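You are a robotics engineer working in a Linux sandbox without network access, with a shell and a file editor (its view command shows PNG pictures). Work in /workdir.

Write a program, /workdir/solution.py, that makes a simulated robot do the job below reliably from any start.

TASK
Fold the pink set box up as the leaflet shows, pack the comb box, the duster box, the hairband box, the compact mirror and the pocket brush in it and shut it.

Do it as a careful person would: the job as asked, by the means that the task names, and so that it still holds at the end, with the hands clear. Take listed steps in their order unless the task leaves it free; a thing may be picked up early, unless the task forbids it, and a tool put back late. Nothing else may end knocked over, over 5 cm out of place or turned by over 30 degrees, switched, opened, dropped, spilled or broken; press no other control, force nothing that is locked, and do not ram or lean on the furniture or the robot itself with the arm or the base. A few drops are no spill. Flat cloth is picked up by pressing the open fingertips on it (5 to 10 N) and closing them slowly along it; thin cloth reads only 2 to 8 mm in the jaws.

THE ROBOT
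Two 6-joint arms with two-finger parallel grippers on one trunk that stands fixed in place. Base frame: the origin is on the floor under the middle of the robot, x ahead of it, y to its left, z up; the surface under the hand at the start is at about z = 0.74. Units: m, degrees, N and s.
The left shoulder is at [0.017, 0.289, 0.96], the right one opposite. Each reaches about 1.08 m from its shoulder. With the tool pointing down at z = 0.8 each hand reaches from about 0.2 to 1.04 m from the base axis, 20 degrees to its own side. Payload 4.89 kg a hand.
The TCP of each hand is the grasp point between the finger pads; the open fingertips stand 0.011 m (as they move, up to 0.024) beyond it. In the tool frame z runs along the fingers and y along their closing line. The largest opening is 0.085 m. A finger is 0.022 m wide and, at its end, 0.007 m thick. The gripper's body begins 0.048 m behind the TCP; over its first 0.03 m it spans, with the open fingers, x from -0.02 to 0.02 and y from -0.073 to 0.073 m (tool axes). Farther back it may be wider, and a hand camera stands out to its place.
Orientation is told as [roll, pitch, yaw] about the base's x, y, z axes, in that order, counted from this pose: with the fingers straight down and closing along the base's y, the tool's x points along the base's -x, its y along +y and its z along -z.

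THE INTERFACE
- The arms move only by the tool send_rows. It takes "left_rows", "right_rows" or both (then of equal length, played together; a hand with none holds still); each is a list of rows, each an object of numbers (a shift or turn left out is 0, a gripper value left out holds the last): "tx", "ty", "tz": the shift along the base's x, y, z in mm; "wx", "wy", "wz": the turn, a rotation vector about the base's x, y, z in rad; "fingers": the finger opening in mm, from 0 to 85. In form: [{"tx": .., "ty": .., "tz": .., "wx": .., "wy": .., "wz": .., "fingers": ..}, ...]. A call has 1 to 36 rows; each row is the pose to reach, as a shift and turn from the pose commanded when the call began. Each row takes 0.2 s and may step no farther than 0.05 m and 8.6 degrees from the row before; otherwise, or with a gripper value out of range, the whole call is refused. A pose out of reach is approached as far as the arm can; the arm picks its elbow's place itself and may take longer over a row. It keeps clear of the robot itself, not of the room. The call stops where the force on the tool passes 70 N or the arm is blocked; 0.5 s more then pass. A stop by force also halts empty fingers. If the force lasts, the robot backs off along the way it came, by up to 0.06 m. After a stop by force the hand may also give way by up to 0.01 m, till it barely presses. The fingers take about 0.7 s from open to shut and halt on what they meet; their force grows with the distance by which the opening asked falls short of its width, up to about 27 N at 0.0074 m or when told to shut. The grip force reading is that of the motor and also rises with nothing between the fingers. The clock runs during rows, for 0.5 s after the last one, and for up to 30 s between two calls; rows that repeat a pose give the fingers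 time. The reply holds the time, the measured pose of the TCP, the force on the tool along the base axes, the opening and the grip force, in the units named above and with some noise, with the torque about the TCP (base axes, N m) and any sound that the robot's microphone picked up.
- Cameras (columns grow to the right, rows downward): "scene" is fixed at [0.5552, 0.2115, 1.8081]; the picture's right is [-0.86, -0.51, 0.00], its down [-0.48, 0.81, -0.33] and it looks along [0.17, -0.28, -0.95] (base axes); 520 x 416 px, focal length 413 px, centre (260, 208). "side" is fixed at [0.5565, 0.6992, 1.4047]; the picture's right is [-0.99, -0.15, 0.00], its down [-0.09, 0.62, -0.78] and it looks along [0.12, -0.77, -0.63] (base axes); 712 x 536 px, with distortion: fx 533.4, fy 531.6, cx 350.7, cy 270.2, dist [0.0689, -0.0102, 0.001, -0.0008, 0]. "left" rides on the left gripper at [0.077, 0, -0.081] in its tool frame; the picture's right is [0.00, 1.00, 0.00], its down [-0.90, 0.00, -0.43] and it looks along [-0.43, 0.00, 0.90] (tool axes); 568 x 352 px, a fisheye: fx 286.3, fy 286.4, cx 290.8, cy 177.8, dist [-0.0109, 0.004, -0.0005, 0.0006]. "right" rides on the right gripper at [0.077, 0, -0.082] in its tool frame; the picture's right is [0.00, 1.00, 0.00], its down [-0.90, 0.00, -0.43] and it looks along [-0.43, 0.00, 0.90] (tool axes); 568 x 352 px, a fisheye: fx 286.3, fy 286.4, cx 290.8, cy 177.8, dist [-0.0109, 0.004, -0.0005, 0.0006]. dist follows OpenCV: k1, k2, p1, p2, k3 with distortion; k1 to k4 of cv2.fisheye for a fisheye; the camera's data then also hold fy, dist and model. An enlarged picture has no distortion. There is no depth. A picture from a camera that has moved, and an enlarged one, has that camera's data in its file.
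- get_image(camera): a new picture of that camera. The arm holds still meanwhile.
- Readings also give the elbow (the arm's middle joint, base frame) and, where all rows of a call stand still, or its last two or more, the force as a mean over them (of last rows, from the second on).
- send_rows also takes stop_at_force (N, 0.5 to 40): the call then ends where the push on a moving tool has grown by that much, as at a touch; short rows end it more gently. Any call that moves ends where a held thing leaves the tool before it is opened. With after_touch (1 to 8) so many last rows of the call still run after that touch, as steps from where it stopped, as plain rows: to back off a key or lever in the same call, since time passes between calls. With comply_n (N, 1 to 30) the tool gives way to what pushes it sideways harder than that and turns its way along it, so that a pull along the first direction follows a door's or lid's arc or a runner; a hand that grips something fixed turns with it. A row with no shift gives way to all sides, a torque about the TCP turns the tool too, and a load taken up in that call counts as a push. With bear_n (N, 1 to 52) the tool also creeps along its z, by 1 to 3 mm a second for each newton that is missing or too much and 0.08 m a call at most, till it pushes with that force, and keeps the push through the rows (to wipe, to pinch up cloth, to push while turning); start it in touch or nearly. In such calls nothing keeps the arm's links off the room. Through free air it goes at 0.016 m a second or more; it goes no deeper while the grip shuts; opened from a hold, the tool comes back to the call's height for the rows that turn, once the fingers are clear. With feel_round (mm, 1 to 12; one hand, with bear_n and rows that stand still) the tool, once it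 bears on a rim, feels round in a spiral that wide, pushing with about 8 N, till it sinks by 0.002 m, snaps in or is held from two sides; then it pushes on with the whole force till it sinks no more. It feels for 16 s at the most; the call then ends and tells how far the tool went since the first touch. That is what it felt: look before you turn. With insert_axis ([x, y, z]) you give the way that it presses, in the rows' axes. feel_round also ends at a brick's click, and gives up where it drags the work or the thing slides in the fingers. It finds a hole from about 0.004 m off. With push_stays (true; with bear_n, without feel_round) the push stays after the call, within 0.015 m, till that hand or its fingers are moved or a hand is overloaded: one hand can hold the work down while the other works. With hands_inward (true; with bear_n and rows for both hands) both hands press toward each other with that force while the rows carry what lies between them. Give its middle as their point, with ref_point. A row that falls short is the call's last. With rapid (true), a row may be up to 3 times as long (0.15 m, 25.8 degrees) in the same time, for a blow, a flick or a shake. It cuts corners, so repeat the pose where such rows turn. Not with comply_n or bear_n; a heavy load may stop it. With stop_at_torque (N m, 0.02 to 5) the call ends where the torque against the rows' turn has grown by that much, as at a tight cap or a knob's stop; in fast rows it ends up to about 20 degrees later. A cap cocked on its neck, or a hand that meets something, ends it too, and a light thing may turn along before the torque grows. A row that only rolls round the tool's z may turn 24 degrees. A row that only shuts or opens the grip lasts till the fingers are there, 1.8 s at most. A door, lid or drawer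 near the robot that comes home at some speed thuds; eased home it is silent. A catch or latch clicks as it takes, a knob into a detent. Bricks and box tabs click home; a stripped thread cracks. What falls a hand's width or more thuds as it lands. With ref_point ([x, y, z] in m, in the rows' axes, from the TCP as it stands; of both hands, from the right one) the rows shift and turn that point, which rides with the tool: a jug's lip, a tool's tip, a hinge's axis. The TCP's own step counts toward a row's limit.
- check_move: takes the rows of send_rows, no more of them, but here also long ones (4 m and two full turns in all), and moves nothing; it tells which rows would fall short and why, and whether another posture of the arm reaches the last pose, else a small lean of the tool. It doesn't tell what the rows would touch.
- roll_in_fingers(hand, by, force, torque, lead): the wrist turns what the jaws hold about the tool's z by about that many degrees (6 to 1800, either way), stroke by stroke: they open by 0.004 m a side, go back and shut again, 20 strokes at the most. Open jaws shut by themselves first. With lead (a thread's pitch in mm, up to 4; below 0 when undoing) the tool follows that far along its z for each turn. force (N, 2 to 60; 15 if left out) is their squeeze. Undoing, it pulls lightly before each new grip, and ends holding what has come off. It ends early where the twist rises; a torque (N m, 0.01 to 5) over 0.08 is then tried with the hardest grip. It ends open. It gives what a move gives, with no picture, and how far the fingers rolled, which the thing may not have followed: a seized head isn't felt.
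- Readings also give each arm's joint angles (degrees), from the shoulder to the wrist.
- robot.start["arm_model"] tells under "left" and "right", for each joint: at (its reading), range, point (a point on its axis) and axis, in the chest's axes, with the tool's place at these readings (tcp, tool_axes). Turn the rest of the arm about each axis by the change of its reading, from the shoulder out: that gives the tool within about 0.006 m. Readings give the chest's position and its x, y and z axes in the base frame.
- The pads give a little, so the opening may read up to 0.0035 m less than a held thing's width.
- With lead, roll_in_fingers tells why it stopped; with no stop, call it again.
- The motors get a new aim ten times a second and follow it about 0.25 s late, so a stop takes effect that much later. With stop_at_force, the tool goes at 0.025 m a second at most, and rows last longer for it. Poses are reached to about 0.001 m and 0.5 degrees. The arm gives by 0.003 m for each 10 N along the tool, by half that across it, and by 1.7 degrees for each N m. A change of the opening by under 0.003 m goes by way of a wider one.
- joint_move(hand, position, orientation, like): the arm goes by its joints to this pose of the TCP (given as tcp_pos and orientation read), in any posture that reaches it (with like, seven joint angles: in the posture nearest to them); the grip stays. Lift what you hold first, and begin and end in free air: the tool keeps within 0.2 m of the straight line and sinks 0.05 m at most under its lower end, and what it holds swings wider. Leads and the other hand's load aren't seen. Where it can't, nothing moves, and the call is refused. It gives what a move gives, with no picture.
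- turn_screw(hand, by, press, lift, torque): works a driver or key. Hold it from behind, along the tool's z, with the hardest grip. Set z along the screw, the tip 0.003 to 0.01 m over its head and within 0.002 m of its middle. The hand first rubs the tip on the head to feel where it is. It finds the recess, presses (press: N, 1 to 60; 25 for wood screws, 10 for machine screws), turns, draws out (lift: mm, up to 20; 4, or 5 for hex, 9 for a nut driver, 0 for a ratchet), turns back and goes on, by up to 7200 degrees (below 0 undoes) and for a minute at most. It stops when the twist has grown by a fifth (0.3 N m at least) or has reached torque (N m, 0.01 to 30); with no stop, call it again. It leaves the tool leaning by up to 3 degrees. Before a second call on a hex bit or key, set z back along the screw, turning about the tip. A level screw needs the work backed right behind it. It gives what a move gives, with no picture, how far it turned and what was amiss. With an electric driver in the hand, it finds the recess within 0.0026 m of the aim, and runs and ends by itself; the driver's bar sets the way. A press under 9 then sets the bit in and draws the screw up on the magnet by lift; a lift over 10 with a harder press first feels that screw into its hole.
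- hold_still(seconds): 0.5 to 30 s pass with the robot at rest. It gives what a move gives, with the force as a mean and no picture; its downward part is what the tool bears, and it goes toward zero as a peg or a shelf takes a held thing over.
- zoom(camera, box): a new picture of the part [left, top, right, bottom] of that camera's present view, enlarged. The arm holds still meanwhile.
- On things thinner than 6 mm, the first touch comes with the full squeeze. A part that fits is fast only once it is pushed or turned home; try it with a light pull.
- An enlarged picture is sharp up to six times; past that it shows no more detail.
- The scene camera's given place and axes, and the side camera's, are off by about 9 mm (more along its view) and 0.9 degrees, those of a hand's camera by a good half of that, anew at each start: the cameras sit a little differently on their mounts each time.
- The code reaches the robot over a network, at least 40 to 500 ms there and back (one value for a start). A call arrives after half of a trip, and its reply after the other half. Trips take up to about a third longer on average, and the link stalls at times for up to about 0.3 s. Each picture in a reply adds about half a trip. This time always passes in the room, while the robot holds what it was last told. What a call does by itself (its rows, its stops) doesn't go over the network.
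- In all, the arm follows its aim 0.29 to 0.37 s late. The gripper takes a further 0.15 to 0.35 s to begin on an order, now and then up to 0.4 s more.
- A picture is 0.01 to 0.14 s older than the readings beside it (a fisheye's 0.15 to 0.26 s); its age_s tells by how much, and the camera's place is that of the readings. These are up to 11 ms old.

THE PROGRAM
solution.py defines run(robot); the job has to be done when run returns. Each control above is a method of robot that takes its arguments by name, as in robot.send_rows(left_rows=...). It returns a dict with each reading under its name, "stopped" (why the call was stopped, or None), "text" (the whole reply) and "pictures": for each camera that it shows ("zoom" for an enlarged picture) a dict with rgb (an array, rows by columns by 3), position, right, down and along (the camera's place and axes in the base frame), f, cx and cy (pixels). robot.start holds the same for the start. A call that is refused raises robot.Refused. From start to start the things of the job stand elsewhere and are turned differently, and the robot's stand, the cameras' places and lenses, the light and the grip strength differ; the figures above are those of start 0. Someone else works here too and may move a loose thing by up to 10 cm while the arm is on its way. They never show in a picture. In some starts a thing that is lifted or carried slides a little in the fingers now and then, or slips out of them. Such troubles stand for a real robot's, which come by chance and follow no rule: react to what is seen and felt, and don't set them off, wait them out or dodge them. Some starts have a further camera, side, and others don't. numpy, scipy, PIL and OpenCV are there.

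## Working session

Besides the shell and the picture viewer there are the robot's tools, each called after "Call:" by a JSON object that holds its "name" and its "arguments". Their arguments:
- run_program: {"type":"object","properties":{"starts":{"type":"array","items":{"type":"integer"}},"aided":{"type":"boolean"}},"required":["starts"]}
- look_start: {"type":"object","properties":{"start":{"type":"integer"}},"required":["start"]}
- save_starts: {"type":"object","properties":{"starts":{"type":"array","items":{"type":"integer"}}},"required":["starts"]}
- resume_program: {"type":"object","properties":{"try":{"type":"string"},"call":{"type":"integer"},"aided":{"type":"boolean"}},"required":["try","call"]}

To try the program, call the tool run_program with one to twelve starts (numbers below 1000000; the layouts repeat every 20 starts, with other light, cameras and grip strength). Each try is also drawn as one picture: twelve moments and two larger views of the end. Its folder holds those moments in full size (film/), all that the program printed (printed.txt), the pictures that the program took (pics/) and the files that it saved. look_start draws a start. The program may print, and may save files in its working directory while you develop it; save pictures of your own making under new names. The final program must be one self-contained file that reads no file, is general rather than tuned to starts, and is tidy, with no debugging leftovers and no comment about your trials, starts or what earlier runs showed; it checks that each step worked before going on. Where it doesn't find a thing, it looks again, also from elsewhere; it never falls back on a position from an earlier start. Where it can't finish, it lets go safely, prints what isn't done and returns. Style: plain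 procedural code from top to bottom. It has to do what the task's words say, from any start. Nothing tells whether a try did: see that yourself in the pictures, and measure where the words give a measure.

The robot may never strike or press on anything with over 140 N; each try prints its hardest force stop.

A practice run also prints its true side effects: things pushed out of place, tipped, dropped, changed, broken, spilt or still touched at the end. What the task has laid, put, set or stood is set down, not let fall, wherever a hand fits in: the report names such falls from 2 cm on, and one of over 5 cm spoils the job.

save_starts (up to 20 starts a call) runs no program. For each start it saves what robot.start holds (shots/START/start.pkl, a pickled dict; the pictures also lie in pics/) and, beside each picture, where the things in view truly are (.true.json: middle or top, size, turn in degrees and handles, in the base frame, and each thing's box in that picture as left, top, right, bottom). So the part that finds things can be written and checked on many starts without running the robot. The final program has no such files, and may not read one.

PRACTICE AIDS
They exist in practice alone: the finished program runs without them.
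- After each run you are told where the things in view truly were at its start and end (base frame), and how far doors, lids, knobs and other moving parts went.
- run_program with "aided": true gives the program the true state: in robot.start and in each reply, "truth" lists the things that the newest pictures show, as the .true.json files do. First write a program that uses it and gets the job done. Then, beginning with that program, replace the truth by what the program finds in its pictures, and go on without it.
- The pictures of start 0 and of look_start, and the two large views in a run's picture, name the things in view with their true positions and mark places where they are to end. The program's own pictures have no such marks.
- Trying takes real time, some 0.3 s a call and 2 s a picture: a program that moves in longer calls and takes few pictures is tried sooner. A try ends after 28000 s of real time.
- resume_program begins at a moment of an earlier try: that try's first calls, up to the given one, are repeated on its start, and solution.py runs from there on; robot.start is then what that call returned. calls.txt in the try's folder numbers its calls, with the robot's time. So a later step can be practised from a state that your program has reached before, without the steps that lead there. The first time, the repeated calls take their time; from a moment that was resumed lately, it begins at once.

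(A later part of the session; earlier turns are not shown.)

View /workdir/dev/a.png

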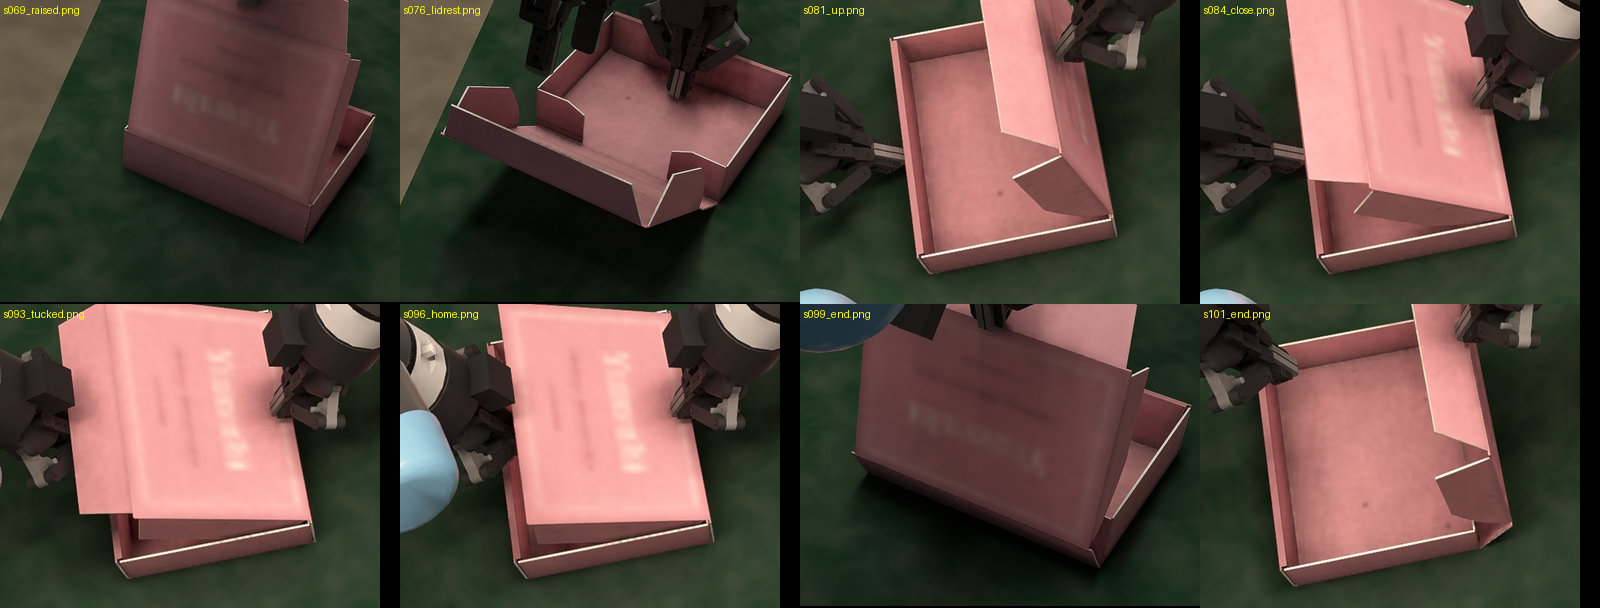

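```bash
cd /workdir; ls; ls dev; cat dev/lib.py; cat dev/f.py
```

```text
__pycache__
dev
pics
runs
shots
solution.py
start0
a.png
b.png
cam.py
e1.py
e10.py
e11.py
e12.py
e13.py
e14.py
e15.py
e16.py
e17.py
e18.py
e19.py
e2.py
e20.py
e21.py
e22.py
e23.py
e3.py
e4.py
e5.py
e6.py
e7.py
e8.py
e9.py
f.py
geom.py
lg.py
lib.py
mk.sh
rect.py
sheet.py
survey.py
wrap.py
import numpy as np, time, cv2
from PIL import Image
from scipy.spatial.transform import Rotation as Rot
R0 = np.diag([-1.0, 1.0, -1.0])
S = {}
LOG = open('log.txt', 'w')
def print(*a):
    LOG.write(' '.join(map(str, a)) + '\n'); LOG.flush()
def unit(v):
    v = np.asarray(v, float); return v / np.linalg.norm(v)
def read_pose(r, h):
    return np.array(r[h + '_tcp_pos']) * 1000, Rot.from_euler('xyz', r[h + '_orientation'], degrees=True).as_matrix() @ R0
def init(robot):
    S['robot'] = robot; S['last'] = robot.start; S['n'] = 0; S['t0']=time.time()
    for h in ('left', 'right'):
        S[h] = read_pose(robot.start, h) + (robot.start[h + '_width'] * 1000,)
        if S[h][2] < 1: S[h] = S[h][:2] + (0,)
        S[h] = S[h][:2] + (min(85, S[h][2]),)
def set_frame(c, Y):
    Y = unit([Y[0], Y[1], 0]); X = np.array([Y[1], -Y[0], 0])
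    if X[0] < 0: X = -X
    S['O'] = np.array([c[0], c[1], 740.0]); S['M'] = np.column_stack([X, Y, [0, 0, 1]])
    S['B'], S['F'] = ('left', 'right') if Y[1] > 0 else ('right', 'left')
def truth_frame(truth):
    T = {t['name']: t for t in truth}
    b = T['pink set box']; a = np.radians(b['yaw'])
    set_frame(np.array(b['centre']) * 1000, [-np.sin(a), np.cos(a)])
def W(p): return S['O'] + S['M'] @ np.asarray(p, float)
def toW(p): return S['M'].T @ (np.asarray(p, float) - S['O'])
def tipz(w): return 24.0 - 13.0 * (w / 85.0) ** 2.2
def pose(p, d=(0, 0, -1), c=(-1, 0, 0), w=0, ref=None):
    """tool point ref (default the middle of the tips) at work point p; d along fingers; c camera side"""
    z = unit(S['M'] @ np.asarray(d, float)); x = S['M'] @ np.asarray(c, float); x = unit(x - z * (x @ z))
    R = np.column_stack([x, np.cross(z, x), z])
    if ref is None: ref = (0, 0, tipz(w))
    return (W(p) - R @ np.asarray(ref, float), R, w)
def between(a, b, t):
    return (a[0] + (b[0] - a[0]) * t, Rot.from_rotvec(Rot.from_matrix(b[1] @ a[1].T).as_rotvec() * t).as_matrix() @ a[1], b[2])
def nsteps(a, b, step):
    ang = np.degrees(Rot.from_matrix(b[1] @ a[1].T).magnitude())
    return max(1, int(np.ceil(max(np.linalg.norm(b[0] - a[0]) / step, ang / 8.4))))
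def fill(h, way, step):
    out = []; a = S[h]
    for b in way:
        n = nsteps(a, b, step)
        out += [between(a, b, (i + 1) / n) for i in range(n)]; a = b
    return out
def torows(h, seq):
    rows = []
    for p, R, w in seq:
        t = p - S[h][0]; v = Rot.from_matrix(R @ S[h][1].T).as_rotvec()
        rows.append(dict(tx=float(t[0]), ty=float(t[1]), tz=float(t[2]), wx=float(v[0]), wy=float(v[1]), wz=float(v[2]), fingers=float(w)))
    return rows
def go(ways, step=45, tag='', **kw):
    seqs = {h: fill(h, w, step) for h, w in ways.items()}
    n = max(map(len, seqs.values()))
    for h in seqs: seqs[h] += [seqs[h][-1]] * (n - len(seqs[h]))
    for i in range(0, n, 36):
        first = {h: S[h] for h in seqs}
        r = S['robot'].send_rows(**{h + '_rows': torows(h, s[i:i + 36]) for h, s in seqs.items()}, **kw)
        S['last'] = r; S['n'] += 1
        for h, s in seqs.items():
            S[h] = s[i:i + 36][-1]
        extra = [l for l in r['text'].split('\n') if not l.startswith(('time_s', 'left_', 'right_', 'chest', 'left joints', 'right joints', 'truth'))]
        msg = f"[{S['n']}] t={r['time_s']} rt={time.time() - S['t0']:.0f} {tag} "
        for h in seqs:
            p, R = read_pose(r, h)
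            msg += f"{h[0]} err={np.round(S['M'].T @ (p - S[h][0]), 1)} {np.degrees(Rot.from_matrix(R @ S[h][1].T).magnitude()):.1f}deg w={r[h + '_width'] * 1000:.1f} "
            if r['stopped']:
                if 'stop_at_force' in kw:
                    u = unit(S[h][0] - first[h][0]) if np.linalg.norm(S[h][0] - first[h][0]) > 0 else np.zeros(3)
                    S[h] = (first[h][0] + u * ((p - first[h][0]) @ u), S[h][1], S[h][2])
                else: S[h] = (p, R, S[h][2])
        if r['stopped'] and 'stop_at_force' not in kw:
            for h in ('left', 'right'): S[h] = read_pose(r, h) + (S[h][2],)
        msg += ' '.join(f"F{h[0]}={np.round(S['M'].T @ np.array(r.get(h + '_mean force', r[h + '_ft_force'])), 1)}" for h in ('left', 'right'))
        print(msg, *[e[:150] for e in extra])
        if 'out of reach' in r['text']: print('!!!!!! FELL SHORT')
        if r['stopped']: break
    return r
def project(cam, P):
    d = np.asarray(P, float) / 1000 - cam['position']
    return np.array([cam['cx'] + cam['f'] * (d @ cam['right']) / (d @ cam['along']), cam['cy'] + cam['f'] * (d @ cam['down']) / (d @ cam['along'])])
CAMS = {}
def show_truth(r):
    if 'truth' not in r: return
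    s = ''
    for t in r['truth']:
        if 'now' in t:
            if abs(t['now']) > 0.6: s += f"{t['name'][13:]}={t['now']:.1f} "
        elif t['name'] == 'pink set box': s += f"box={np.round(toW(np.array(t['centre']) * 1000), 0)} yaw={t['yaw']} tilt={t['tilt']} "
    print('    truth:', s)
def snap(name, cam='side', at=(0, 0, 20), half=200):
    if cam in ('left', 'right') or half is None:
        r = S['robot'].get_image(camera=cam); pic = r['pictures'][cam]
    else:
        if cam not in CAMS:
            CAMS[cam] = S['robot'].start.get('pictures', {}).get(cam)
            if CAMS[cam] is None:
                CAMS[cam] = S['robot'].get_image(camera=cam)['pictures'][cam]; S['n'] += 1
        c = CAMS[cam]; u, v = project(c, W(at)); H, Wd = c['rgb'].shape[:2]
        k = half * c['f'] / np.linalg.norm(W(at) - c['position'] * 1000)
        kx, ky = min(k, Wd / 2), min(k * H / Wd, H / 2)
        u = np.clip(u, kx, Wd - kx); v = np.clip(v, ky, H - ky)
        r = S['robot'].zoom(camera=cam, box=[int(u - kx), int(v - ky), int(u + kx), int(v + ky)]); pic = r['pictures']['zoom']
    S['n'] += 1
    Image.fromarray(pic['rgb']).save(f"s{S['n']:03d}_{name}.png"); print(f"[{S['n']}] snap {name}"); show_truth(r)
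    return r
sind = lambda a: np.sin(np.radians(a))
cosd = lambda a: np.cos(np.radians(a))
def angle(r, name):
    for t in r['truth']:
        if t['name'] == 'pink set box ' + name: return t['now']

def variant():
    import os, re
    m = re.search(r'start(\d+)', os.getcwd()); print('cwd', os.getcwd())
    return int(m.group(1)) // 20 if m else None
def wait(t):
    S['robot'].hold_still(seconds=t); S['n'] += 1
def edge_pose(hinge, n, th, r, dz=0, lean=0, c=None, w=0):
    """the tip edge that faces the card lies at radius r, angle th about the hinge. lean>0: top toward the box"""
    n = np.array(n, float); up = np.array([0, 0, 1.0])
    d = -up * cosd(lean) + n * sind(lean)
    back = n * cosd(lean) + up * sind(lean)
    p = np.array(hinge, float) + n * r * cosd(th) + up * (r * sind(th) + dz) + back * (6.5 + w / 2)
    return pose(p, d=d, c=c, w=w)
def up(h, z=70):
    p, R, w = S[h]; return (p + [0, 0, z], R, w)
def retruth(r):
    T = {t['name']: t for t in r['truth']}
    if 'pink set box' in T: truth_frame(r['truth'])
def force(h):
    r = S['last']; return S['M'].T @ np.array(r.get(h + '_mean force', r[h + '_ft_force']))
def tip(h):
    p, R = read_pose(S['last'], h); return toW(p + R[:, 2] * tipz(S['last'][h + '_width'] * 1000))
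PIV = {'right side': (106.1, 0), 'left side': (-106.1, 0), 'front wall': (0, -84.6), 'back wall': (0, 84.6)}
PIV2 = {'lid': ((0, 136.7), 1), 'lid flap': ((0, 298.6), 2), 'left lid wing': ((-102.5, 218.1), 2), 'right lid wing': ((102.5, 218.1), 2), 'wall top': ((0, -136.8), 1), 'inner wall': ((0, -141.3), 1)}
def truth_frame(truth):
    T = {t['name'][13:]: t for t in truth if t['name'].startswith('pink set box')}
    if '' not in T: return
    A = [(0, 0)]; Bp = [T['']['centre'][:2]]
    for n, t in T.items():
        if n in PIV: A.append(PIV[n]); Bp.append(t['pivot'][:2])
        elif n in PIV2 and t['pivot'][2] < 0.7425: A.append(PIV2[n][0]); Bp.append(t['pivot'][:2])
    A = np.array(A, float); Bp = np.array(Bp) * 1000; a0 = np.radians(T['']['yaw'])
    a = A - A.mean(0); b = Bp - Bp.mean(0); wgt = 60.0 ** 2
    yaw = np.arctan2((a[:, 0] * b[:, 1] - a[:, 1] * b[:, 0]).sum() + wgt * np.sin(a0), (a * b).sum() + wgt * np.cos(a0))
    Rm = np.array([[np.cos(yaw), -np.sin(yaw)], [np.sin(yaw), np.cos(yaw)]])
    set_frame(Bp.mean(0) - Rm @ A.mean(0), Rm[:, 1])
def pad_pose(hinge, n, th, r, dz=0, lean=-2.5, c=None, w=85):
    """open jaws; the outer finger's pad edge lies at radius r, angle th about the hinge"""
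    n = np.array(n, float); up = np.array([0, 0, 1.0])
    d = -up * cosd(lean) + n * sind(lean)
    back = n * cosd(lean) + up * sind(lean)
    p = np.array(hinge, float) + n * r * cosd(th) + up * (r * sind(th) + dz) - back * (w / 2)
    return pose(p, d=d, c=c, w=w)
def press(h, x, y, d, c, z=-5, high=70):
    go({h: [pose((x, y, high), d=d, c=c), pose((x, y, 8), d=d, c=c), pose((x, y, 1), d=d, c=c)] + [pose((x, y, z), d=d, c=c)] * 3}, tag='hold')
UP = np.array([0, 0, 1.0])
dB, cB = (0, -0.2, -1), (0, 1, 0); dF, cF = (0, 0.2, -1), (0, -1, 0); cN = (-1, 0, 0)
def npose(hinge, n, th, r, dz=0, lean=0, c=None, w=0):
    """lean > 0: top away from the box"""
    n = np.array(n, float)
    d = -UP * cosd(lean) - n * sind(lean); back = n * cosd(lean) - UP * sind(lean)
    return pose(np.array(hinge, float) + n * r * cosd(th) + UP * (r * sind(th) + dz) + back * 11, d=d, c=c, w=w)
def g(*a, **k):
    r = go(*a, **k); show_truth(r); return r
def rise(h, z=75): return up(h, max(0, z - toW(S[h][0])[2] + 24))
def catch(h, hinge, n, L, c, pre=4):
    E = lambda th, r, dz=0: npose(hinge, n, th, r, dz, 0, c)
    go({h: [rise(h), E(0, L + 6, 75), E(0, L + 6, 40), E(0, L + 6, 8)] + [E(0, L + 6, 1)] * 2 + [E(0, L + 5, -2)]})
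    go({h: fill(h, [E(0, L - pre, -2.5)], 2) + [E(0, L - pre, -2.5)] * 2})
    return [E(t * 53 / L, L - pre - 0.4 * (i + 1), -1) for i, t in enumerate([8, 16, 24, 32])]
def overfold(h, hinge, n, L, c, top, hold):
    E = lambda th, r, dz=0: npose(hinge, n, th, r, dz, 0, c)
    way = catch(h, hinge, n, L, c)
    way += [E(46, L - 6, -1), E(58, L - 6, -1), E(72, L - 8)] + [E(t, L - 10) for t in (86, 100, 115, top - 14, top - 4, top)]
    g({h: way + [way[-1]] * 2}, tag='over'); wait(hold)
    go({h: [E(110, L - 4), E(80, L), E(60, L + 10), E(60, L + 10, 25)]})
def ear(h, sx, sy, c, top, hold, lean=15, z0=7, dz=0):
    def E(a, r=38, z=z0, off=0):
        d = np.array([-sx * sind(a), sy * cosd(a), 0]); n = np.array([sx * cosd(a), sy * sind(a), 0])
        return pose(np.array([sx * 106, sy * 82.3, z]) + r * d + n * (11 * abs(n[0]) + 11.5 * abs(n[1]) + 1 + off), d=-UP * cosd(lean) - n * sind(lean), c=c)
    way = [rise(h), E(0, 40, 75, 15), E(0, 40, 30, 15), E(0, 40, z0, 15)] + [E(a, z=z0 + dz * min(a, 100) / 100) for a in np.linspace(0, top, 11)]
    g({h: way + [way[-1]] * 2}, tag='ear'); wait(hold)
    go({h: [E(120, z=z0 + dz), E(90, z=z0 + dz), E(60, 45, z0 + dz), E(60, 45, 75)]})
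def nudge(h, sx, y):
    Q = lambda x, z: pose((sx * (x + 11), y, z), c=cN)
    g({h: [rise(h), Q(125, 75), Q(125, 35), Q(112, 35), Q(106, 35), Q(104.5, 35), Q(104.5, 35), Q(104.5, 35)]}, tag='nudge')
    go({h: [Q(125, 35), Q(125, 75)]})
def front_up(F, v):
    hinge, n = (0, -139, 0), (0, -1, 0)
    E = lambda th, r, dz=0: npose(hinge, n, th, r, dz, 0, cF)
    A = lambda psi, rho: npose((0, -84.6, 0), n, psi, rho, 0, 0, cF)
    al = [86, 86, 86, 86][v]; rho = 81
    way = catch(F, hinge, n, 53, cF) + [E(44, 47.5, -1), E(56, 47.5, -1), E(68, 47.5, -1), E(68, 47.5, -1 - (88 - rho))]
    g({F: way + [A(p, rho) for p in np.linspace(35, al + 26, 8)]}, tag='arc')
    H = (0, -84.6 - 56.7 * cosd(al), 56.7 * sind(al)); e = rho - 41
    T = lambda t: npose(H, n, t, e, 0, 0, cF)
    g({F: [T(t) for t in (155, 168, 178)]}, tag='top')
    Q = lambda y, z, lean=0: npose((0, y, z), (0, 1, 0), 0, 0, 0, lean, cF)
    for way in ([Q(-69, 51), Q(-68, 45)], [Q(-67, 39), Q(-66, 34)], [Q(-67, 27, 3), Q(-71, 22, 6)], [Q(-75, 20, 10)] * 2, [Q(-78, 20, 10)] * 2, [Q(-80, 20, 10)] * 2, [Q(-82, 20, 10)] * 2):
        r = g({F: way}, tag='down')
        if r['stopped'] or abs(force(F)).max() > 35: break
    snap('pushed', 'scene', (0, -60, 30), 150)
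    return Q
def lidpt(al, be, e): return np.array([0, 84.6 + 52.1 * cosd(al) + e * cosd(al + be), 52.1 * sind(al) + e * sind(al + be)])
def LP(al, be, e, lean, off=0.85):
    T = al + be
    return npose(lidpt(al, be, e) + off * np.array([0, sind(T), -cosd(T)]), (0, 1, 0), 0, 0, 0, lean, cB)
def lid_up(B, v):
    hinge, n = (0, 136.7, 0), (0, 1, 0)
    way = catch(B, hinge, n, 162.8, cB, pre=3)
    E = lambda th, r, lean, s=0: npose(np.array(hinge) + s * np.array([0, -sind(lean), -cosd(lean)]), n, th, r, -1, lean, cB)
    g({B: way + [E(12, 158, 8), E(14, 158.5, 16), E(16, 159, 24, 2), E(18, 160, 32, 5), E(20, 161, 40, 10), E(22, 162, 45, 16), E(25, 162, 45, 25)]}, tag='lid')
    P = lambda psi, rho, lean: npose((0, 84.6, 0), n, psi, rho, 0, lean, cB)
    g({B: [P(p, 187, 45) for p in (22, 28, 34, 40)]}, tag='lid arc'); snap('lid', 'scene', (0, 120, 50), 200)
    g({B: [P(p, 186, 45 - (p - 40) * 0.4) for p in (48, 56, 64, 72, 80, 88, 96, 103)]}, tag='lid arc'); snap('lid', 'scene', (0, 120, 50), 200)
def close(F, B, v):
    go({F: [up(F, 20), pose((0, -50, 70), d=(0, 0.3, -1), c=cF), pose((0, -110, 70), d=dF, c=cF), pose((0, -110, 20), d=dF, c=cF), pose((0, -98, 20), d=(0, 0.05, -1), c=cF)]})
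    al = [84, 85, 87, 88][v]; e = 137
    for T in (125, 145, 158, 165, 170, 175, 179, 181):
        a = al if T < 170 else al + (90 - al) * min(1, (T - 165) / 12)
        r = g({B: [LP(a, T - a, e, 8)]}, step=12, tag=f'close {T}')
        if T in (158, 170, 181): snap('close', 'side', (0, 0, 40), 170)
        if r['stopped'] or abs(force(B)).max() > 25: break
    wait(6)
    go({B: [up(B, 10), up(B, 150)], F: [pose((0, -130, 20), c=cF), pose((0, -180, 150), c=cF)]}, step=25)
    snap('end', 'side', (0, 0, 40), 170); wait(5); snap('end', 'scene', (0, 0, 40), 170)
```

```bash
cd /workdir; cat dev/e20.py; echo ------; cat dev/e21.py; echo -----; cat dev/e23.py; echo ----; cat dev/wrap.py; cat dev/mk.sh
```

```text
def FPt(al, be, ph, r):
    a = al + be + ph
    return lidpt(al, be, 161.9) + r * np.array([0, cosd(a), sind(a)]) + 0.85 * np.array([0, sind(a), -cosd(a)])
def eB(p, lean): return npose(p, (0, 1, 0), 0, 0, 0, lean, cB)
def eF(p, lean): return npose(p, (0, -1, 0), 0, 0, 0, lean, cF)
def run(robot):
    init(robot); truth_frame(robot.start['truth']); v = variant() % 4
    F, B = S['F'], S['B']
    go({F: [pose((120, -60, 75), c=cN)], B: [pose((0, 70, 75), d=dB, c=cB)]})
    press(B, 0, 70, dB, cB)
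    sd = (153, 6)
    overfold(F, (106, -60, 0), (1, 0, 0), 52.3, cN, *sd)
    retruth(snap('sideA'))
    overfold(F, (-106, -60, 0), (-1, 0, 0), 52.3, cN, *sd)
    retruth(snap('sideB'))
    k = dict(z0=7, dz=0)
    ear(F, -1, -1, cN, 163, 2, **k); ear(F, 1, -1, cN, 163, 2, **k); retruth(snap('ears'))
    Q = front_up(F, v)
    g({F: [Q(-81, 24, 5), Q(-81, 24, 0), Q(-81, 14, 0), Q(-81, 8, 0), Q(-81, 4, 0), Q(-81, 1, 0), Q(-81, 1, 0), Q(-81, 1, 0)]}, tag='latch')
    g({F: [Q(-80, 14, 0), Q(-76, 24, 0), Q(-40, 25, 5)]}, tag='off')
    d3 = (0, 0.2, -1)
    go({B: [up(B), pose((-100, 150, 100), c=cN)], F: [pose((0, -45, 30), d=d3, c=cF)]})
    press(F, 0, -45, d3, cF, high=20)
    ear(B, -1, 1, cN, 163, 2, **k); ear(B, 1, 1, cN, 163, 2, **k); retruth(snap('backears'))
    go({B: [rise(B), pose((150, 260, 90), c=cN)], F: [rise(F, 90)]})
    press(F, 0, 150, dF, cF, high=90)
    overfold(B, (102.5, 260, 0), (1, 0, 0), 45.5, cN, 156, 3)
    overfold(B, (-102.5, 260, 0), (-1, 0, 0), 45.5, cN, 156, 3); retruth(snap('wingB'))
    if v == 0: overfold(B, (0, 298.6, 0), (0, 1, 0), 45.4, cB, 160, 4)
    else:
        E = lambda th, r, dz=0: npose((0, 298.6, 0), (0, 1, 0), th, r, dz, 0, cB)
        way = catch(B, (0, 298.6, 0), (0, 1, 0), 45.4, cB) + [E(46, 39.4, -1), E(58, 39.4, -1), E(72, 37.4), E(86, 35.4), E(100, 35.4), E(100, 35.4)]
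        g({B: way}, tag='flap'); wait(5); go({B: [E(80, 40), E(55, 44), E(45, 50), E(45, 55, 25)]})
    retruth(snap('flap'))
    go({F: [rise(F, 90)]})
    press(F, 0, -45, d3, cF, high=90)
    p0 = 92 if v == 0 else 55
    top = 125 if v == 0 else 96
    go({B: [eB(FPt(0, 0, p0, 22) + [0, 25, 30], 38), eB(FPt(0, 0, p0, 22) + [0, 12, 0], 38)]})
    g({B: [eB(FPt(0, 0, ph, 22), 38) for ph in np.linspace(p0, top, 5)] + [eB(FPt(0, be, top, 22), 38 - be * (0.9 if v == 0 else 0.4)) for be in range(6, 55, 6)]}, tag='lift')
    snap('lift', 'side', (0, 220, 50), 200); wait(4)
    g({B: [eB(FPt(0, be, top - (54 - be) * 1.5, 22), 20) for be in (45, 36, 27)] + [eB((0, 335, 85), 35), eB((0, 335, 25), 45)]}, tag='release')
    retruth(snap('lifted', 'side', (0, 220, 50), 200))
    P = lambda psi, rho, lean: npose((0, 84.6, 0), (0, 1, 0), psi, rho, 0, lean, cB)
    g({B: [P(7, 200, 45), P(12, 192, 45)] + [P(p, 187, 45) for p in (17, 22, 28, 34, 40)]}, tag='lid arc')
    stop = lambda y, z: npose((0, y, z), (0, -1, 0), 0, 0, 0, 40, cF)
    if v == 0:
        g({B: [P(p, 186, 45) for p in (48, 56, 62)] + [LP(0, 90, 100, 40), LP(0, 90, 42, 35)] + [LP(0, be, 42, 35) for be in (100, 110, 120, 128, 134, 136, 136)]}, step=15, tag='crease')
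        snap('crease', 'side', (0, 100, 50), 200); wait(6)
        g({B: [LP(0, be, 42, 40) for be in (120, 100, 80, 60)]}, tag='rel'); snap('rest', 'side', (0, 100, 50), 200)
        go({F: [pose((0, -45, 90), d=d3, c=cF), stop(-100, 90), stop(-100, 35), stop(-86, 35)]})
        go({B: [LP(0, 60, 16, 40)]})
        for A in ((0, 10, 20), (30, 40), (50, 60), (68, 75), (80, 84), (87, 90)):
            r = g({B: [LP(a, 86 - a * 0.95, 16 * max(0, 1 - a / 80) - 1, 35) for a in A]}, tag=f'close {A}')
            if A[-1] in (40, 75, 90): snap('close', 'side', (0, 0, 40), 170)
        go({B: [eB((0, 100, 60), 30), eB((0, 100, 120), 25), LP(90, 70, 125, 25)]})
        g({B: [LP(90, be, 125, 25) for be in (80, 86, 90, 92, 92, 92)]}, tag='home')
    else:
        g({B: [P(p, 186, 45 - (p - 40) * 0.4) for p in (48, 56, 64, 72, 80, 88, 96, 103)]}, tag='lid arc'); wait(5)
        g({B: [P(p, 186, 45 - (p - 40) * 0.4) for p in (96, 88, 80, 72, 64, 56, 48)]}, tag='lid back'); snap('lidrest', 'scene', (0, 120, 50), 200)
        go({F: [pose((0, -45, 90), d=d3, c=cF), stop(-100, 90), stop(-100, 35), stop(-86, 35)]}); retruth(snap('stop', 'scene', (0, 20, 50), 200))
        e = [0, 125, 40, 25][v]
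        go({B: [LP(50, 12, 125, 45, 10)]})
        g({B: [LP(min(89, t - 12), t - min(89, t - 12), 125, max(30, 110 - t)) for t in (69, 77, 85, 93, 101, 109)] + [LP(89, 20, e, 30)]}, step=20, tag='up')
        g({B: [LP(89, t - 89, e, 25) for t in (117, 125, 133, 141, 147, 152, 156, 156)]}, step=20, tag='down'); snap('close', 'scene', (0, 0, 40), 170)
        go({F: [stop(-135, 35), eF((0, -135, 120), 25), eF(FPt(90, 66, 45, 30), 25)]})
        if v == 1:
            g({F: [eF(FPt(89, 67, 62, 28), 25)] * 2}, tag='touch')
            g({B: [up(B, 20), eB((0, 115, 130), 25), eB((0, 110, 40), 25), eB((0, 86, 40), 25), eB((0, 86, 40), 25)]}, step=25, tag='behind'); snap('close', 'scene', (0, 0, 40), 170)
            for be, ph, rr in ((67, 75, 28), (67, 90, 28), (68, 104, 28), (72, 106, 26), (77, 102, 21)):
                g({F: [eF(FPt(90, be, ph, rr), 25)] * 2}, step=6, tag=f'tuck {be} {ph}')
            snap('tucked', 'scene', (0, 0, 40), 170)
            g({F: [eF((0, -100, 70), 25), eF((0, -100, 120), 25), eF((0, -55, 120), 10), eF((0, -55, 90), 10)]}, tag='over')
            g({F: [eF((0, -55, z), 10) for z in (80, 70, 60, 54, 50, 48, 48, 48)]}, tag='home')
        else:
            for be, ph, rr in ((66, 62, 33), (66, 76, 33), (66, 90, 33), (66, 106, 33), (72, 105, 29), (77, 101, 22)):
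                g({F: [eF(FPt(90, be, ph, rr), 25)] * 2, B: [LP(90, be, e, 25)] * 2}, step=6, tag=f'tuck {be} {ph}')
            snap('tucked', 'scene', (0, 0, 40), 170)
            g({F: [eF((0, -100, 70), 25), eF((0, -100, 120), 25), eF((0, -55, 120), 10), eF((0, -55, 90), 10)]}, tag='over')
            g({F: [eF((0, -55, z), 10) for z in (80, 70, 60, 54, 50, 48, 48, 48)]}, tag='home')
    snap('home', 'scene', (0, 0, 40), 170); wait(8)
    go({B: [up(B, 10), up(B, 150)], F: [up(F, 10), up(F, 150)] if v else [stop(-130, 45), stop(-180, 150)]}, step=25)
    snap('end', 'side', (0, 0, 40), 170); wait(20); snap('end', 'scene', (0, 0, 40), 170)
------
def FPt(al, be, ph, r, off=0.85):
    a = al + be + ph
    return lidpt(al, be, 161.9) + r * np.array([0, cosd(a), sind(a)]) + off * np.array([0, sind(a), -cosd(a)])
def eB(p, lean): return npose(p, (0, 1, 0), 0, 0, 0, lean, cB)
def eF(p, lean): return npose(p, (0, -1, 0), 0, 0, 0, lean, cF)
def front(F):
    hinge, n = (0, -139, 0), (0, -1, 0)
    E = lambda th, r, dz=0: npose(hinge, n, th, r, dz, 0, cF)
    A = lambda psi, rho: npose((0, -84.6, 0), n, psi, rho, 0, 0, cF)
    al = 86; rho = 81
    way = catch(F, hinge, n, 53, cF) + [E(44, 47.5, -1), E(56, 47.5, -1), E(68, 47.5, -1), E(68, 47.5, -1 - (88 - rho))]
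    g({F: way + [A(p, rho) for p in np.linspace(35, al + 26, 8)]}, tag='arc')
    H = (0, -84.6 - 56.7 * cosd(al), 56.7 * sind(al)); e = rho - 41
    T = lambda t: npose(H, n, t, e, 0, 0, cF)
    g({F: [T(t) for t in (155, 168, 178)]}, tag='top')
    Q = lambda y, z, lean=0: npose((0, y, z), (0, 1, 0), 0, 0, 0, lean, cF)
    g({F: [Q(-62, 57), Q(-56, 56)]}, tag='slide')
    for way in ([Q(-57, 50), Q(-59, 45)], [Q(-61.5, 41), Q(-64, 37)], [Q(-67, 33, 3), Q(-70.5, 30, 6)], [Q(-75, 27, 8)] * 2, [Q(-78, 25, 8)] * 2, [Q(-80.5, 24, 5)] * 2):
        r = g({F: way}, tag='down')
        if r['stopped'] or abs(force(F)).max() > 35: break
    for lean, yt in ((-3, -81.5), (-6, -82), (0, -82), (-3, -83)):
        L = lambda z, lean=lean: Q(yt - (55 - z) * np.tan(np.radians(lean)), z, lean)
        g({F: [Q(-80.5, 24, 0), L(22), L(22), L(15), L(10), L(7), L(7), L(7)]}, tag=f'engage {lean}')
        r = g({F: [L(4, 0), L(1, 0), L(1, 0), L(1, 0)]}, tag='latch')
        if 'click' in r['text'] or force(F)[2] > 18: break
    g({F: [Q(-80, 14, 0), Q(-76, 24, 0), Q(-40, 25, 5)]}, tag='off')
def run(robot):
    init(robot); truth_frame(robot.start['truth']); v = variant() % 4
    F, B = S['F'], S['B']
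    go({F: [pose((120, -60, 75), c=cN)], B: [pose((0, 70, 75), d=dB, c=cB)]})
    press(B, 0, 70, dB, cB)
    sd = (153, 6)
    overfold(F, (106, -60, 0), (1, 0, 0), 52.3, cN, *sd)
    retruth(snap('sideA'))
    overfold(F, (-106, -60, 0), (-1, 0, 0), 52.3, cN, *sd)
    retruth(snap('sideB'))
    k = dict(z0=7, dz=0)
    ear(F, -1, -1, cN, 145, 2, **k); ear(F, 1, -1, cN, 145, 2, **k); retruth(snap('ears'))
    front(F)
    d3 = (0, 0.2, -1)
    go({B: [up(B), pose((-100, 150, 100), c=cN)], F: [pose((0, -45, 30), d=d3, c=cF)]})
    press(F, 0, -45, d3, cF, high=20)
    ear(B, -1, 1, cN, 160, 2, **k); ear(B, 1, 1, cN, 160, 2, **k); retruth(snap('backears'))
    go({B: [rise(B), pose((150, 260, 90), c=cN)], F: [rise(F, 90)]})
    press(F, 0, 150, dF, cF, high=90)
    overfold(B, (102.5, 260, 0), (1, 0, 0), 45.5, cN, 160, 3)
    overfold(B, (-102.5, 260, 0), (-1, 0, 0), 45.5, cN, 160, 3); retruth(snap('wingB'))
    E = lambda th, r, dz=0: npose((0, 298.6, 0), (0, 1, 0), th, r, dz, 0, cB)
    way = catch(B, (0, 298.6, 0), (0, 1, 0), 45.4, cB) + [E(46, 39.4, -1), E(58, 39.4, -1), E(72, 37.4), E(86, 35.4), E(100, 35.4), E(100, 35.4)]
    g({B: way}, tag='flap'); wait(4); go({B: [E(80, 40), E(55, 44), E(45, 50), E(45, 55, 45)]})
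    retruth(snap('flap'))
    J = lambda al, be, w, dz=0: pose(lidpt(al, be, 161.9) + [0, 0, 18 + dz], c=cN, w=w, ref=(0, 0, 24))
    go({F: [rise(F, 90)], B: [J(0, 0, 70, 60)]})
    press(F, 0, -45, d3, cF, high=90)
    go({B: [J(0, 0, 70, 20), J(0, 0, 70)]}); g({B: [J(0, 0, 0)] * 2}, tag='pinch')
    g({B: [J(a, min(a / 2, 8), 0) for a in (2, 6, 12, 20, 30, 40, 50, 60, 70, 80, 86, 88, 88)]}, tag='raise'); snap('raised', 'scene', (0, 120, 50), 200); wait(5)
    go({B: [J(a, 8, 0) for a in (80, 70, 60, 52)]}); go({B: [J(52, 8, 70)] * 2}); go({B: [J(52, 8, 70, 70)]}); snap('lidrest', 'scene', (0, 120, 50), 200)
    stop = lambda y, z: npose((0, y, z), (0, -1, 0), 0, 0, 0, 40, cF)
    go({F: [pose((0, -45, 90), d=d3, c=cF), stop(-100, 90), stop(-100, 35), stop(-86, 35)], B: [eB((0, 300, 240), 30), eB((0, 290, 110), 50)]}); retruth(snap('stop', 'scene', (0, 20, 50), 200))
    e = [40, 30, 55, 40][v]
    go({B: [LP(40, 5, 125, 58, 10)]})
    g({B: [LP(min(89, t - 10), t - min(89, t - 10), 125, max(30, 108 - t)) for t in (52, 60, 69, 77, 85, 93, 101, 109)] + [LP(89, 20, e, 30)]}, step=20, tag='up')
    g({B: [LP(89, t - 89, e, 25) for t in (117, 125, 133, 141, 147, 152, 156, 156)]}, step=20, tag='down'); snap('close', 'scene', (0, 0, 40), 170)
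    go({F: [stop(-135, 35), eF((0, -135, 120), 25), eF(FPt(90, 66, 45, 30), 25)]})
    for be, ph, rr in ((66, 62, 33), (66, 76, 33), (66, 90, 33), (66, 106, 33), (72, 105, 29), (77, 101, 22), (80, 97, 15)):
        g({F: [eF(FPt(90, be, ph, rr), 25)] * 2, B: [LP(90, be, e, 25)] * 2}, step=6, tag=f'tuck {be} {ph}')
    snap('tucked', 'scene', (0, 0, 40), 170)
    g({F: [eF((0, -100, 70), 25), eF((0, -100, 120), 25), eF((0, -66, 120), 20), eF((0, -66, 95), 20)]}, tag='over')
    g({F: [eF((0, -66 + (80 - z) * 0.3, z + 7), 20) for z in (80, 70, 60, 54, 50, 48, 48, 48)]}, tag='home')
    snap('home', 'scene', (0, 0, 40), 170); wait(8)
    go({B: [up(B, 10), up(B, 150)], F: [up(F, 10), up(F, 150)]}, step=25)
    snap('end', 'side', (0, 0, 40), 170); wait(20); snap('end', 'scene', (0, 0, 40), 170)
-----
def FPt(al, be, ph, r):
    a = al + be + ph
    return lidpt(al, be, 161.9) + r * np.array([0, cosd(a), sind(a)]) + 0.85 * np.array([0, sind(a), -cosd(a)])
def eB(p, lean): return npose(p, (0, 1, 0), 0, 0, 0, lean, cB)
def eF(p, lean): return npose(p, (0, -1, 0), 0, 0, 0, lean, cF)
def run(robot):
    init(robot); truth_frame(robot.start['truth']); v = 0
    F, B = S['F'], S['B']
    go({F: [pose((120, -60, 75), c=cN)], B: [pose((0, 70, 75), d=dB, c=cB)]})
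    press(B, 0, 70, dB, cB)
    sd = (153, 6)
    overfold(F, (106, -60, 0), (1, 0, 0), 52.3, cN, *sd)
    retruth(snap('sideA'))
    overfold(F, (-106, -60, 0), (-1, 0, 0), 52.3, cN, *sd)
    retruth(snap('sideB'))
    k = dict(z0=7, dz=0)
    ear(F, -1, -1, cN, 163, 2, **k); ear(F, 1, -1, cN, 163, 2, **k); retruth(snap('ears'))
    Q = front_up(F, v)
    g({F: [Q(-81, 24, 5), Q(-81, 24, 0), Q(-81, 14, 0), Q(-81, 8, 0), Q(-81, 4, 0), Q(-81, 1, 0), Q(-81, 1, 0), Q(-81, 1, 0)]}, tag='latch')
    g({F: [Q(-80, 14, 0), Q(-76, 24, 0), Q(-40, 25, 5)]}, tag='off')
    d3 = (0, 0.2, -1)
    go({B: [up(B), pose((-100, 150, 100), c=cN)], F: [pose((0, -45, 30), d=d3, c=cF)]})
    press(F, 0, -45, d3, cF, high=20)
    ear(B, -1, 1, cN, 163, 2, **k); ear(B, 1, 1, cN, 163, 2, **k); retruth(snap('backears'))
    go({B: [rise(B), pose((150, 260, 90), c=cN)], F: [rise(F, 90)]})
    press(F, 0, 150, dF, cF, high=90)
    overfold(B, (102.5, 260, 0), (1, 0, 0), 45.5, cN, 156, 3)
    overfold(B, (-102.5, 260, 0), (-1, 0, 0), 45.5, cN, 156, 3); retruth(snap('wingB'))
    if v == 0: overfold(B, (0, 298.6, 0), (0, 1, 0), 45.4, cB, 160, 4)
    else:
        E = lambda th, r, dz=0: npose((0, 298.6, 0), (0, 1, 0), th, r, dz, 0, cB)
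        way = catch(B, (0, 298.6, 0), (0, 1, 0), 45.4, cB) + [E(46, 39.4, -1), E(58, 39.4, -1), E(72, 37.4), E(86, 35.4), E(100, 35.4), E(100, 35.4)]
        g({B: way}, tag='flap'); wait(5); go({B: [E(80, 40), E(55, 44), E(45, 50), E(45, 55, 25)]})
    retruth(snap('flap'))
    go({F: [rise(F, 90)]})
    press(F, 0, -45, d3, cF, high=90)
    def J(al, be, tilt, w, back=0):
        u = np.array([0, -sind(tilt), cosd(tilt)])
        return pose(lidpt(al, be, 161.9) + u * (18 + back), d=-u, c=cN, w=w, ref=(0, 0, 24))
    go({B: [J(0, 0, 0, 0, 60), J(0, 0, 0, 70, 60), J(0, 0, 0, 70, 60), J(0, 0, 0, 70, 60), J(0, 0, 0, 70, 20), J(0, 0, 0, 70)]}); g({B: [J(0, 0, 0, 0)] * 2}, tag='pinch')
    g({B: [J(a, min(a, 20), a / 5, 0) for a in (2, 6, 12, 20, 30, 40, 50, 60, 70, 80, 86, 88, 88)]}, tag='raise'); snap('raised', 'side', (0, 100, 90), 200); wait(5)
    g({B: [J(a, b, t, 0) for a, b, t in ((78, 20, 22), (68, 18, 28), (58, 16, 34), (48, 14, 42), (38, 12, 50), (32, 12, 59), (32, 12, 59))]}, tag='recrease'); wait(4)
    go({B: [J(32, 12, 20, 0)]}); go({B: [J(32, 12, 20, 70)] * 2}); go({B: [J(32, 12, 20, 70, 70)]}); snap('lidrest', 'side', (0, 120, 50), 200)
    stop = lambda y, z: npose((0, y, z), (0, -1, 0), 0, 0, 0, 40, cF)
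    go({F: [pose((0, -45, 90), d=d3, c=cF), stop(-100, 90), stop(-100, 35), stop(-86, 35)], B: [eB((0, 350, 200), 30), eB((0, 335, 70), 58)]}); retruth(snap('stop', 'scene', (0, 20, 50), 200))
    e = 40
    go({B: [LP(12, 3, 130, 60)]})
    g({B: [LP(min(89, t - 6), t - min(89, t - 6), 130, np.clip(108 - t, 30, 60)) for t in (24, 30, 36, 44, 52, 60, 69, 77, 85, 93, 101, 109)]}, step=20, tag='up'); snap('up', 'scene', (0, 0, 40), 170)
    g({B: [LP(89, 20, e, 30)]}, step=20, tag='slide')
    g({B: [LP(89, t - 89, e, 25) for t in (117, 125, 133, 141, 147, 152, 156, 156)]}, step=20, tag='down'); snap('close', 'scene', (0, 0, 40), 170)
    go({F: [stop(-135, 35), eF((0, -135, 120), 25), eF(FPt(90, 66, 45, 30), 25)]})
    for be, ph, rr in ((66, 62, 33), (66, 76, 33), (66, 90, 33), (66, 106, 33), (72, 105, 29), (77, 101, 22), (80, 97, 15)):
        g({F: [eF(FPt(90, be, ph, rr), 25)] * 2, B: [LP(90, be, e, 25)] * 2}, step=6, tag=f'tuck {be} {ph}')
    snap('tucked', 'scene', (0, 0, 40), 170)
    g({F: [eF((0, -100, 70), 25), eF((0, -100, 120), 25), eF((0, -66, 120), 20), eF((0, -66, 95), 20)]}, tag='over')
    g({F: [eF((0, -66 + (80 - z) * 0.3, z + 7), 20) for z in (80, 70, 60, 54, 50, 48, 48, 48)]}, tag='home')
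    snap('home', 'scene', (0, 0, 40), 170); wait(8)
    go({B: [up(B, 10), up(B, 150)], F: [up(F, 10), up(F, 150)]}, step=25)
    snap('end', 'side', (0, 0, 40), 170); wait(20); snap('end', 'scene', (0, 0, 40), 170)
----

# ---- dev wrapper: records replies; replays the first calls of an earlier try when resuming
import pickle as _pk, os as _os
_inner_run = run
class _Rec:
    def __init__(s, robot):
        s.robot = robot; s.Refused = robot.Refused; s.past = []; s.i = 0; s.start = robot.start
        if RESUME:
            with open(f'/workdir/runs/{RESUME[0]}/rec.pkl', 'rb') as f:
                s.start = _pk.load(f)
                while len(s.past) < RESUME[1]: s.past.append(_pk.load(f))
        s.f = open('rec.pkl', 'wb'); _pk.dump(dict(s.start), s.f)
    def __getattr__(s, name):
        def call(**kw):
            if s.i < len(s.past):
                n, r = s.past[s.i]
                assert n == name, (s.i, n, name)
            else:
                try: r = dict(getattr(s.robot, name)(**kw))
                except s.Refused as e: r = str(e)
            s.i += 1; _pk.dump((name, r), s.f); s.f.flush()
            if isinstance(r, str): raise s.Refused(r)
            return r
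        return call
def run(robot):
    try: _inner_run(_Rec(robot))
    except Exception:
        import traceback; print(traceback.format_exc())
#!/bin/bash
# mk.sh eN [try call]
cd /workdir
if [ -n "$2" ]; then R="('$2', $3)"; else R=None; fi
(cat dev/lib.py dev/f.py dev/$1.py; echo "RESUME = $R"; cat dev/wrap.py) > solution.py; python3 -m py_compile solution.py
```

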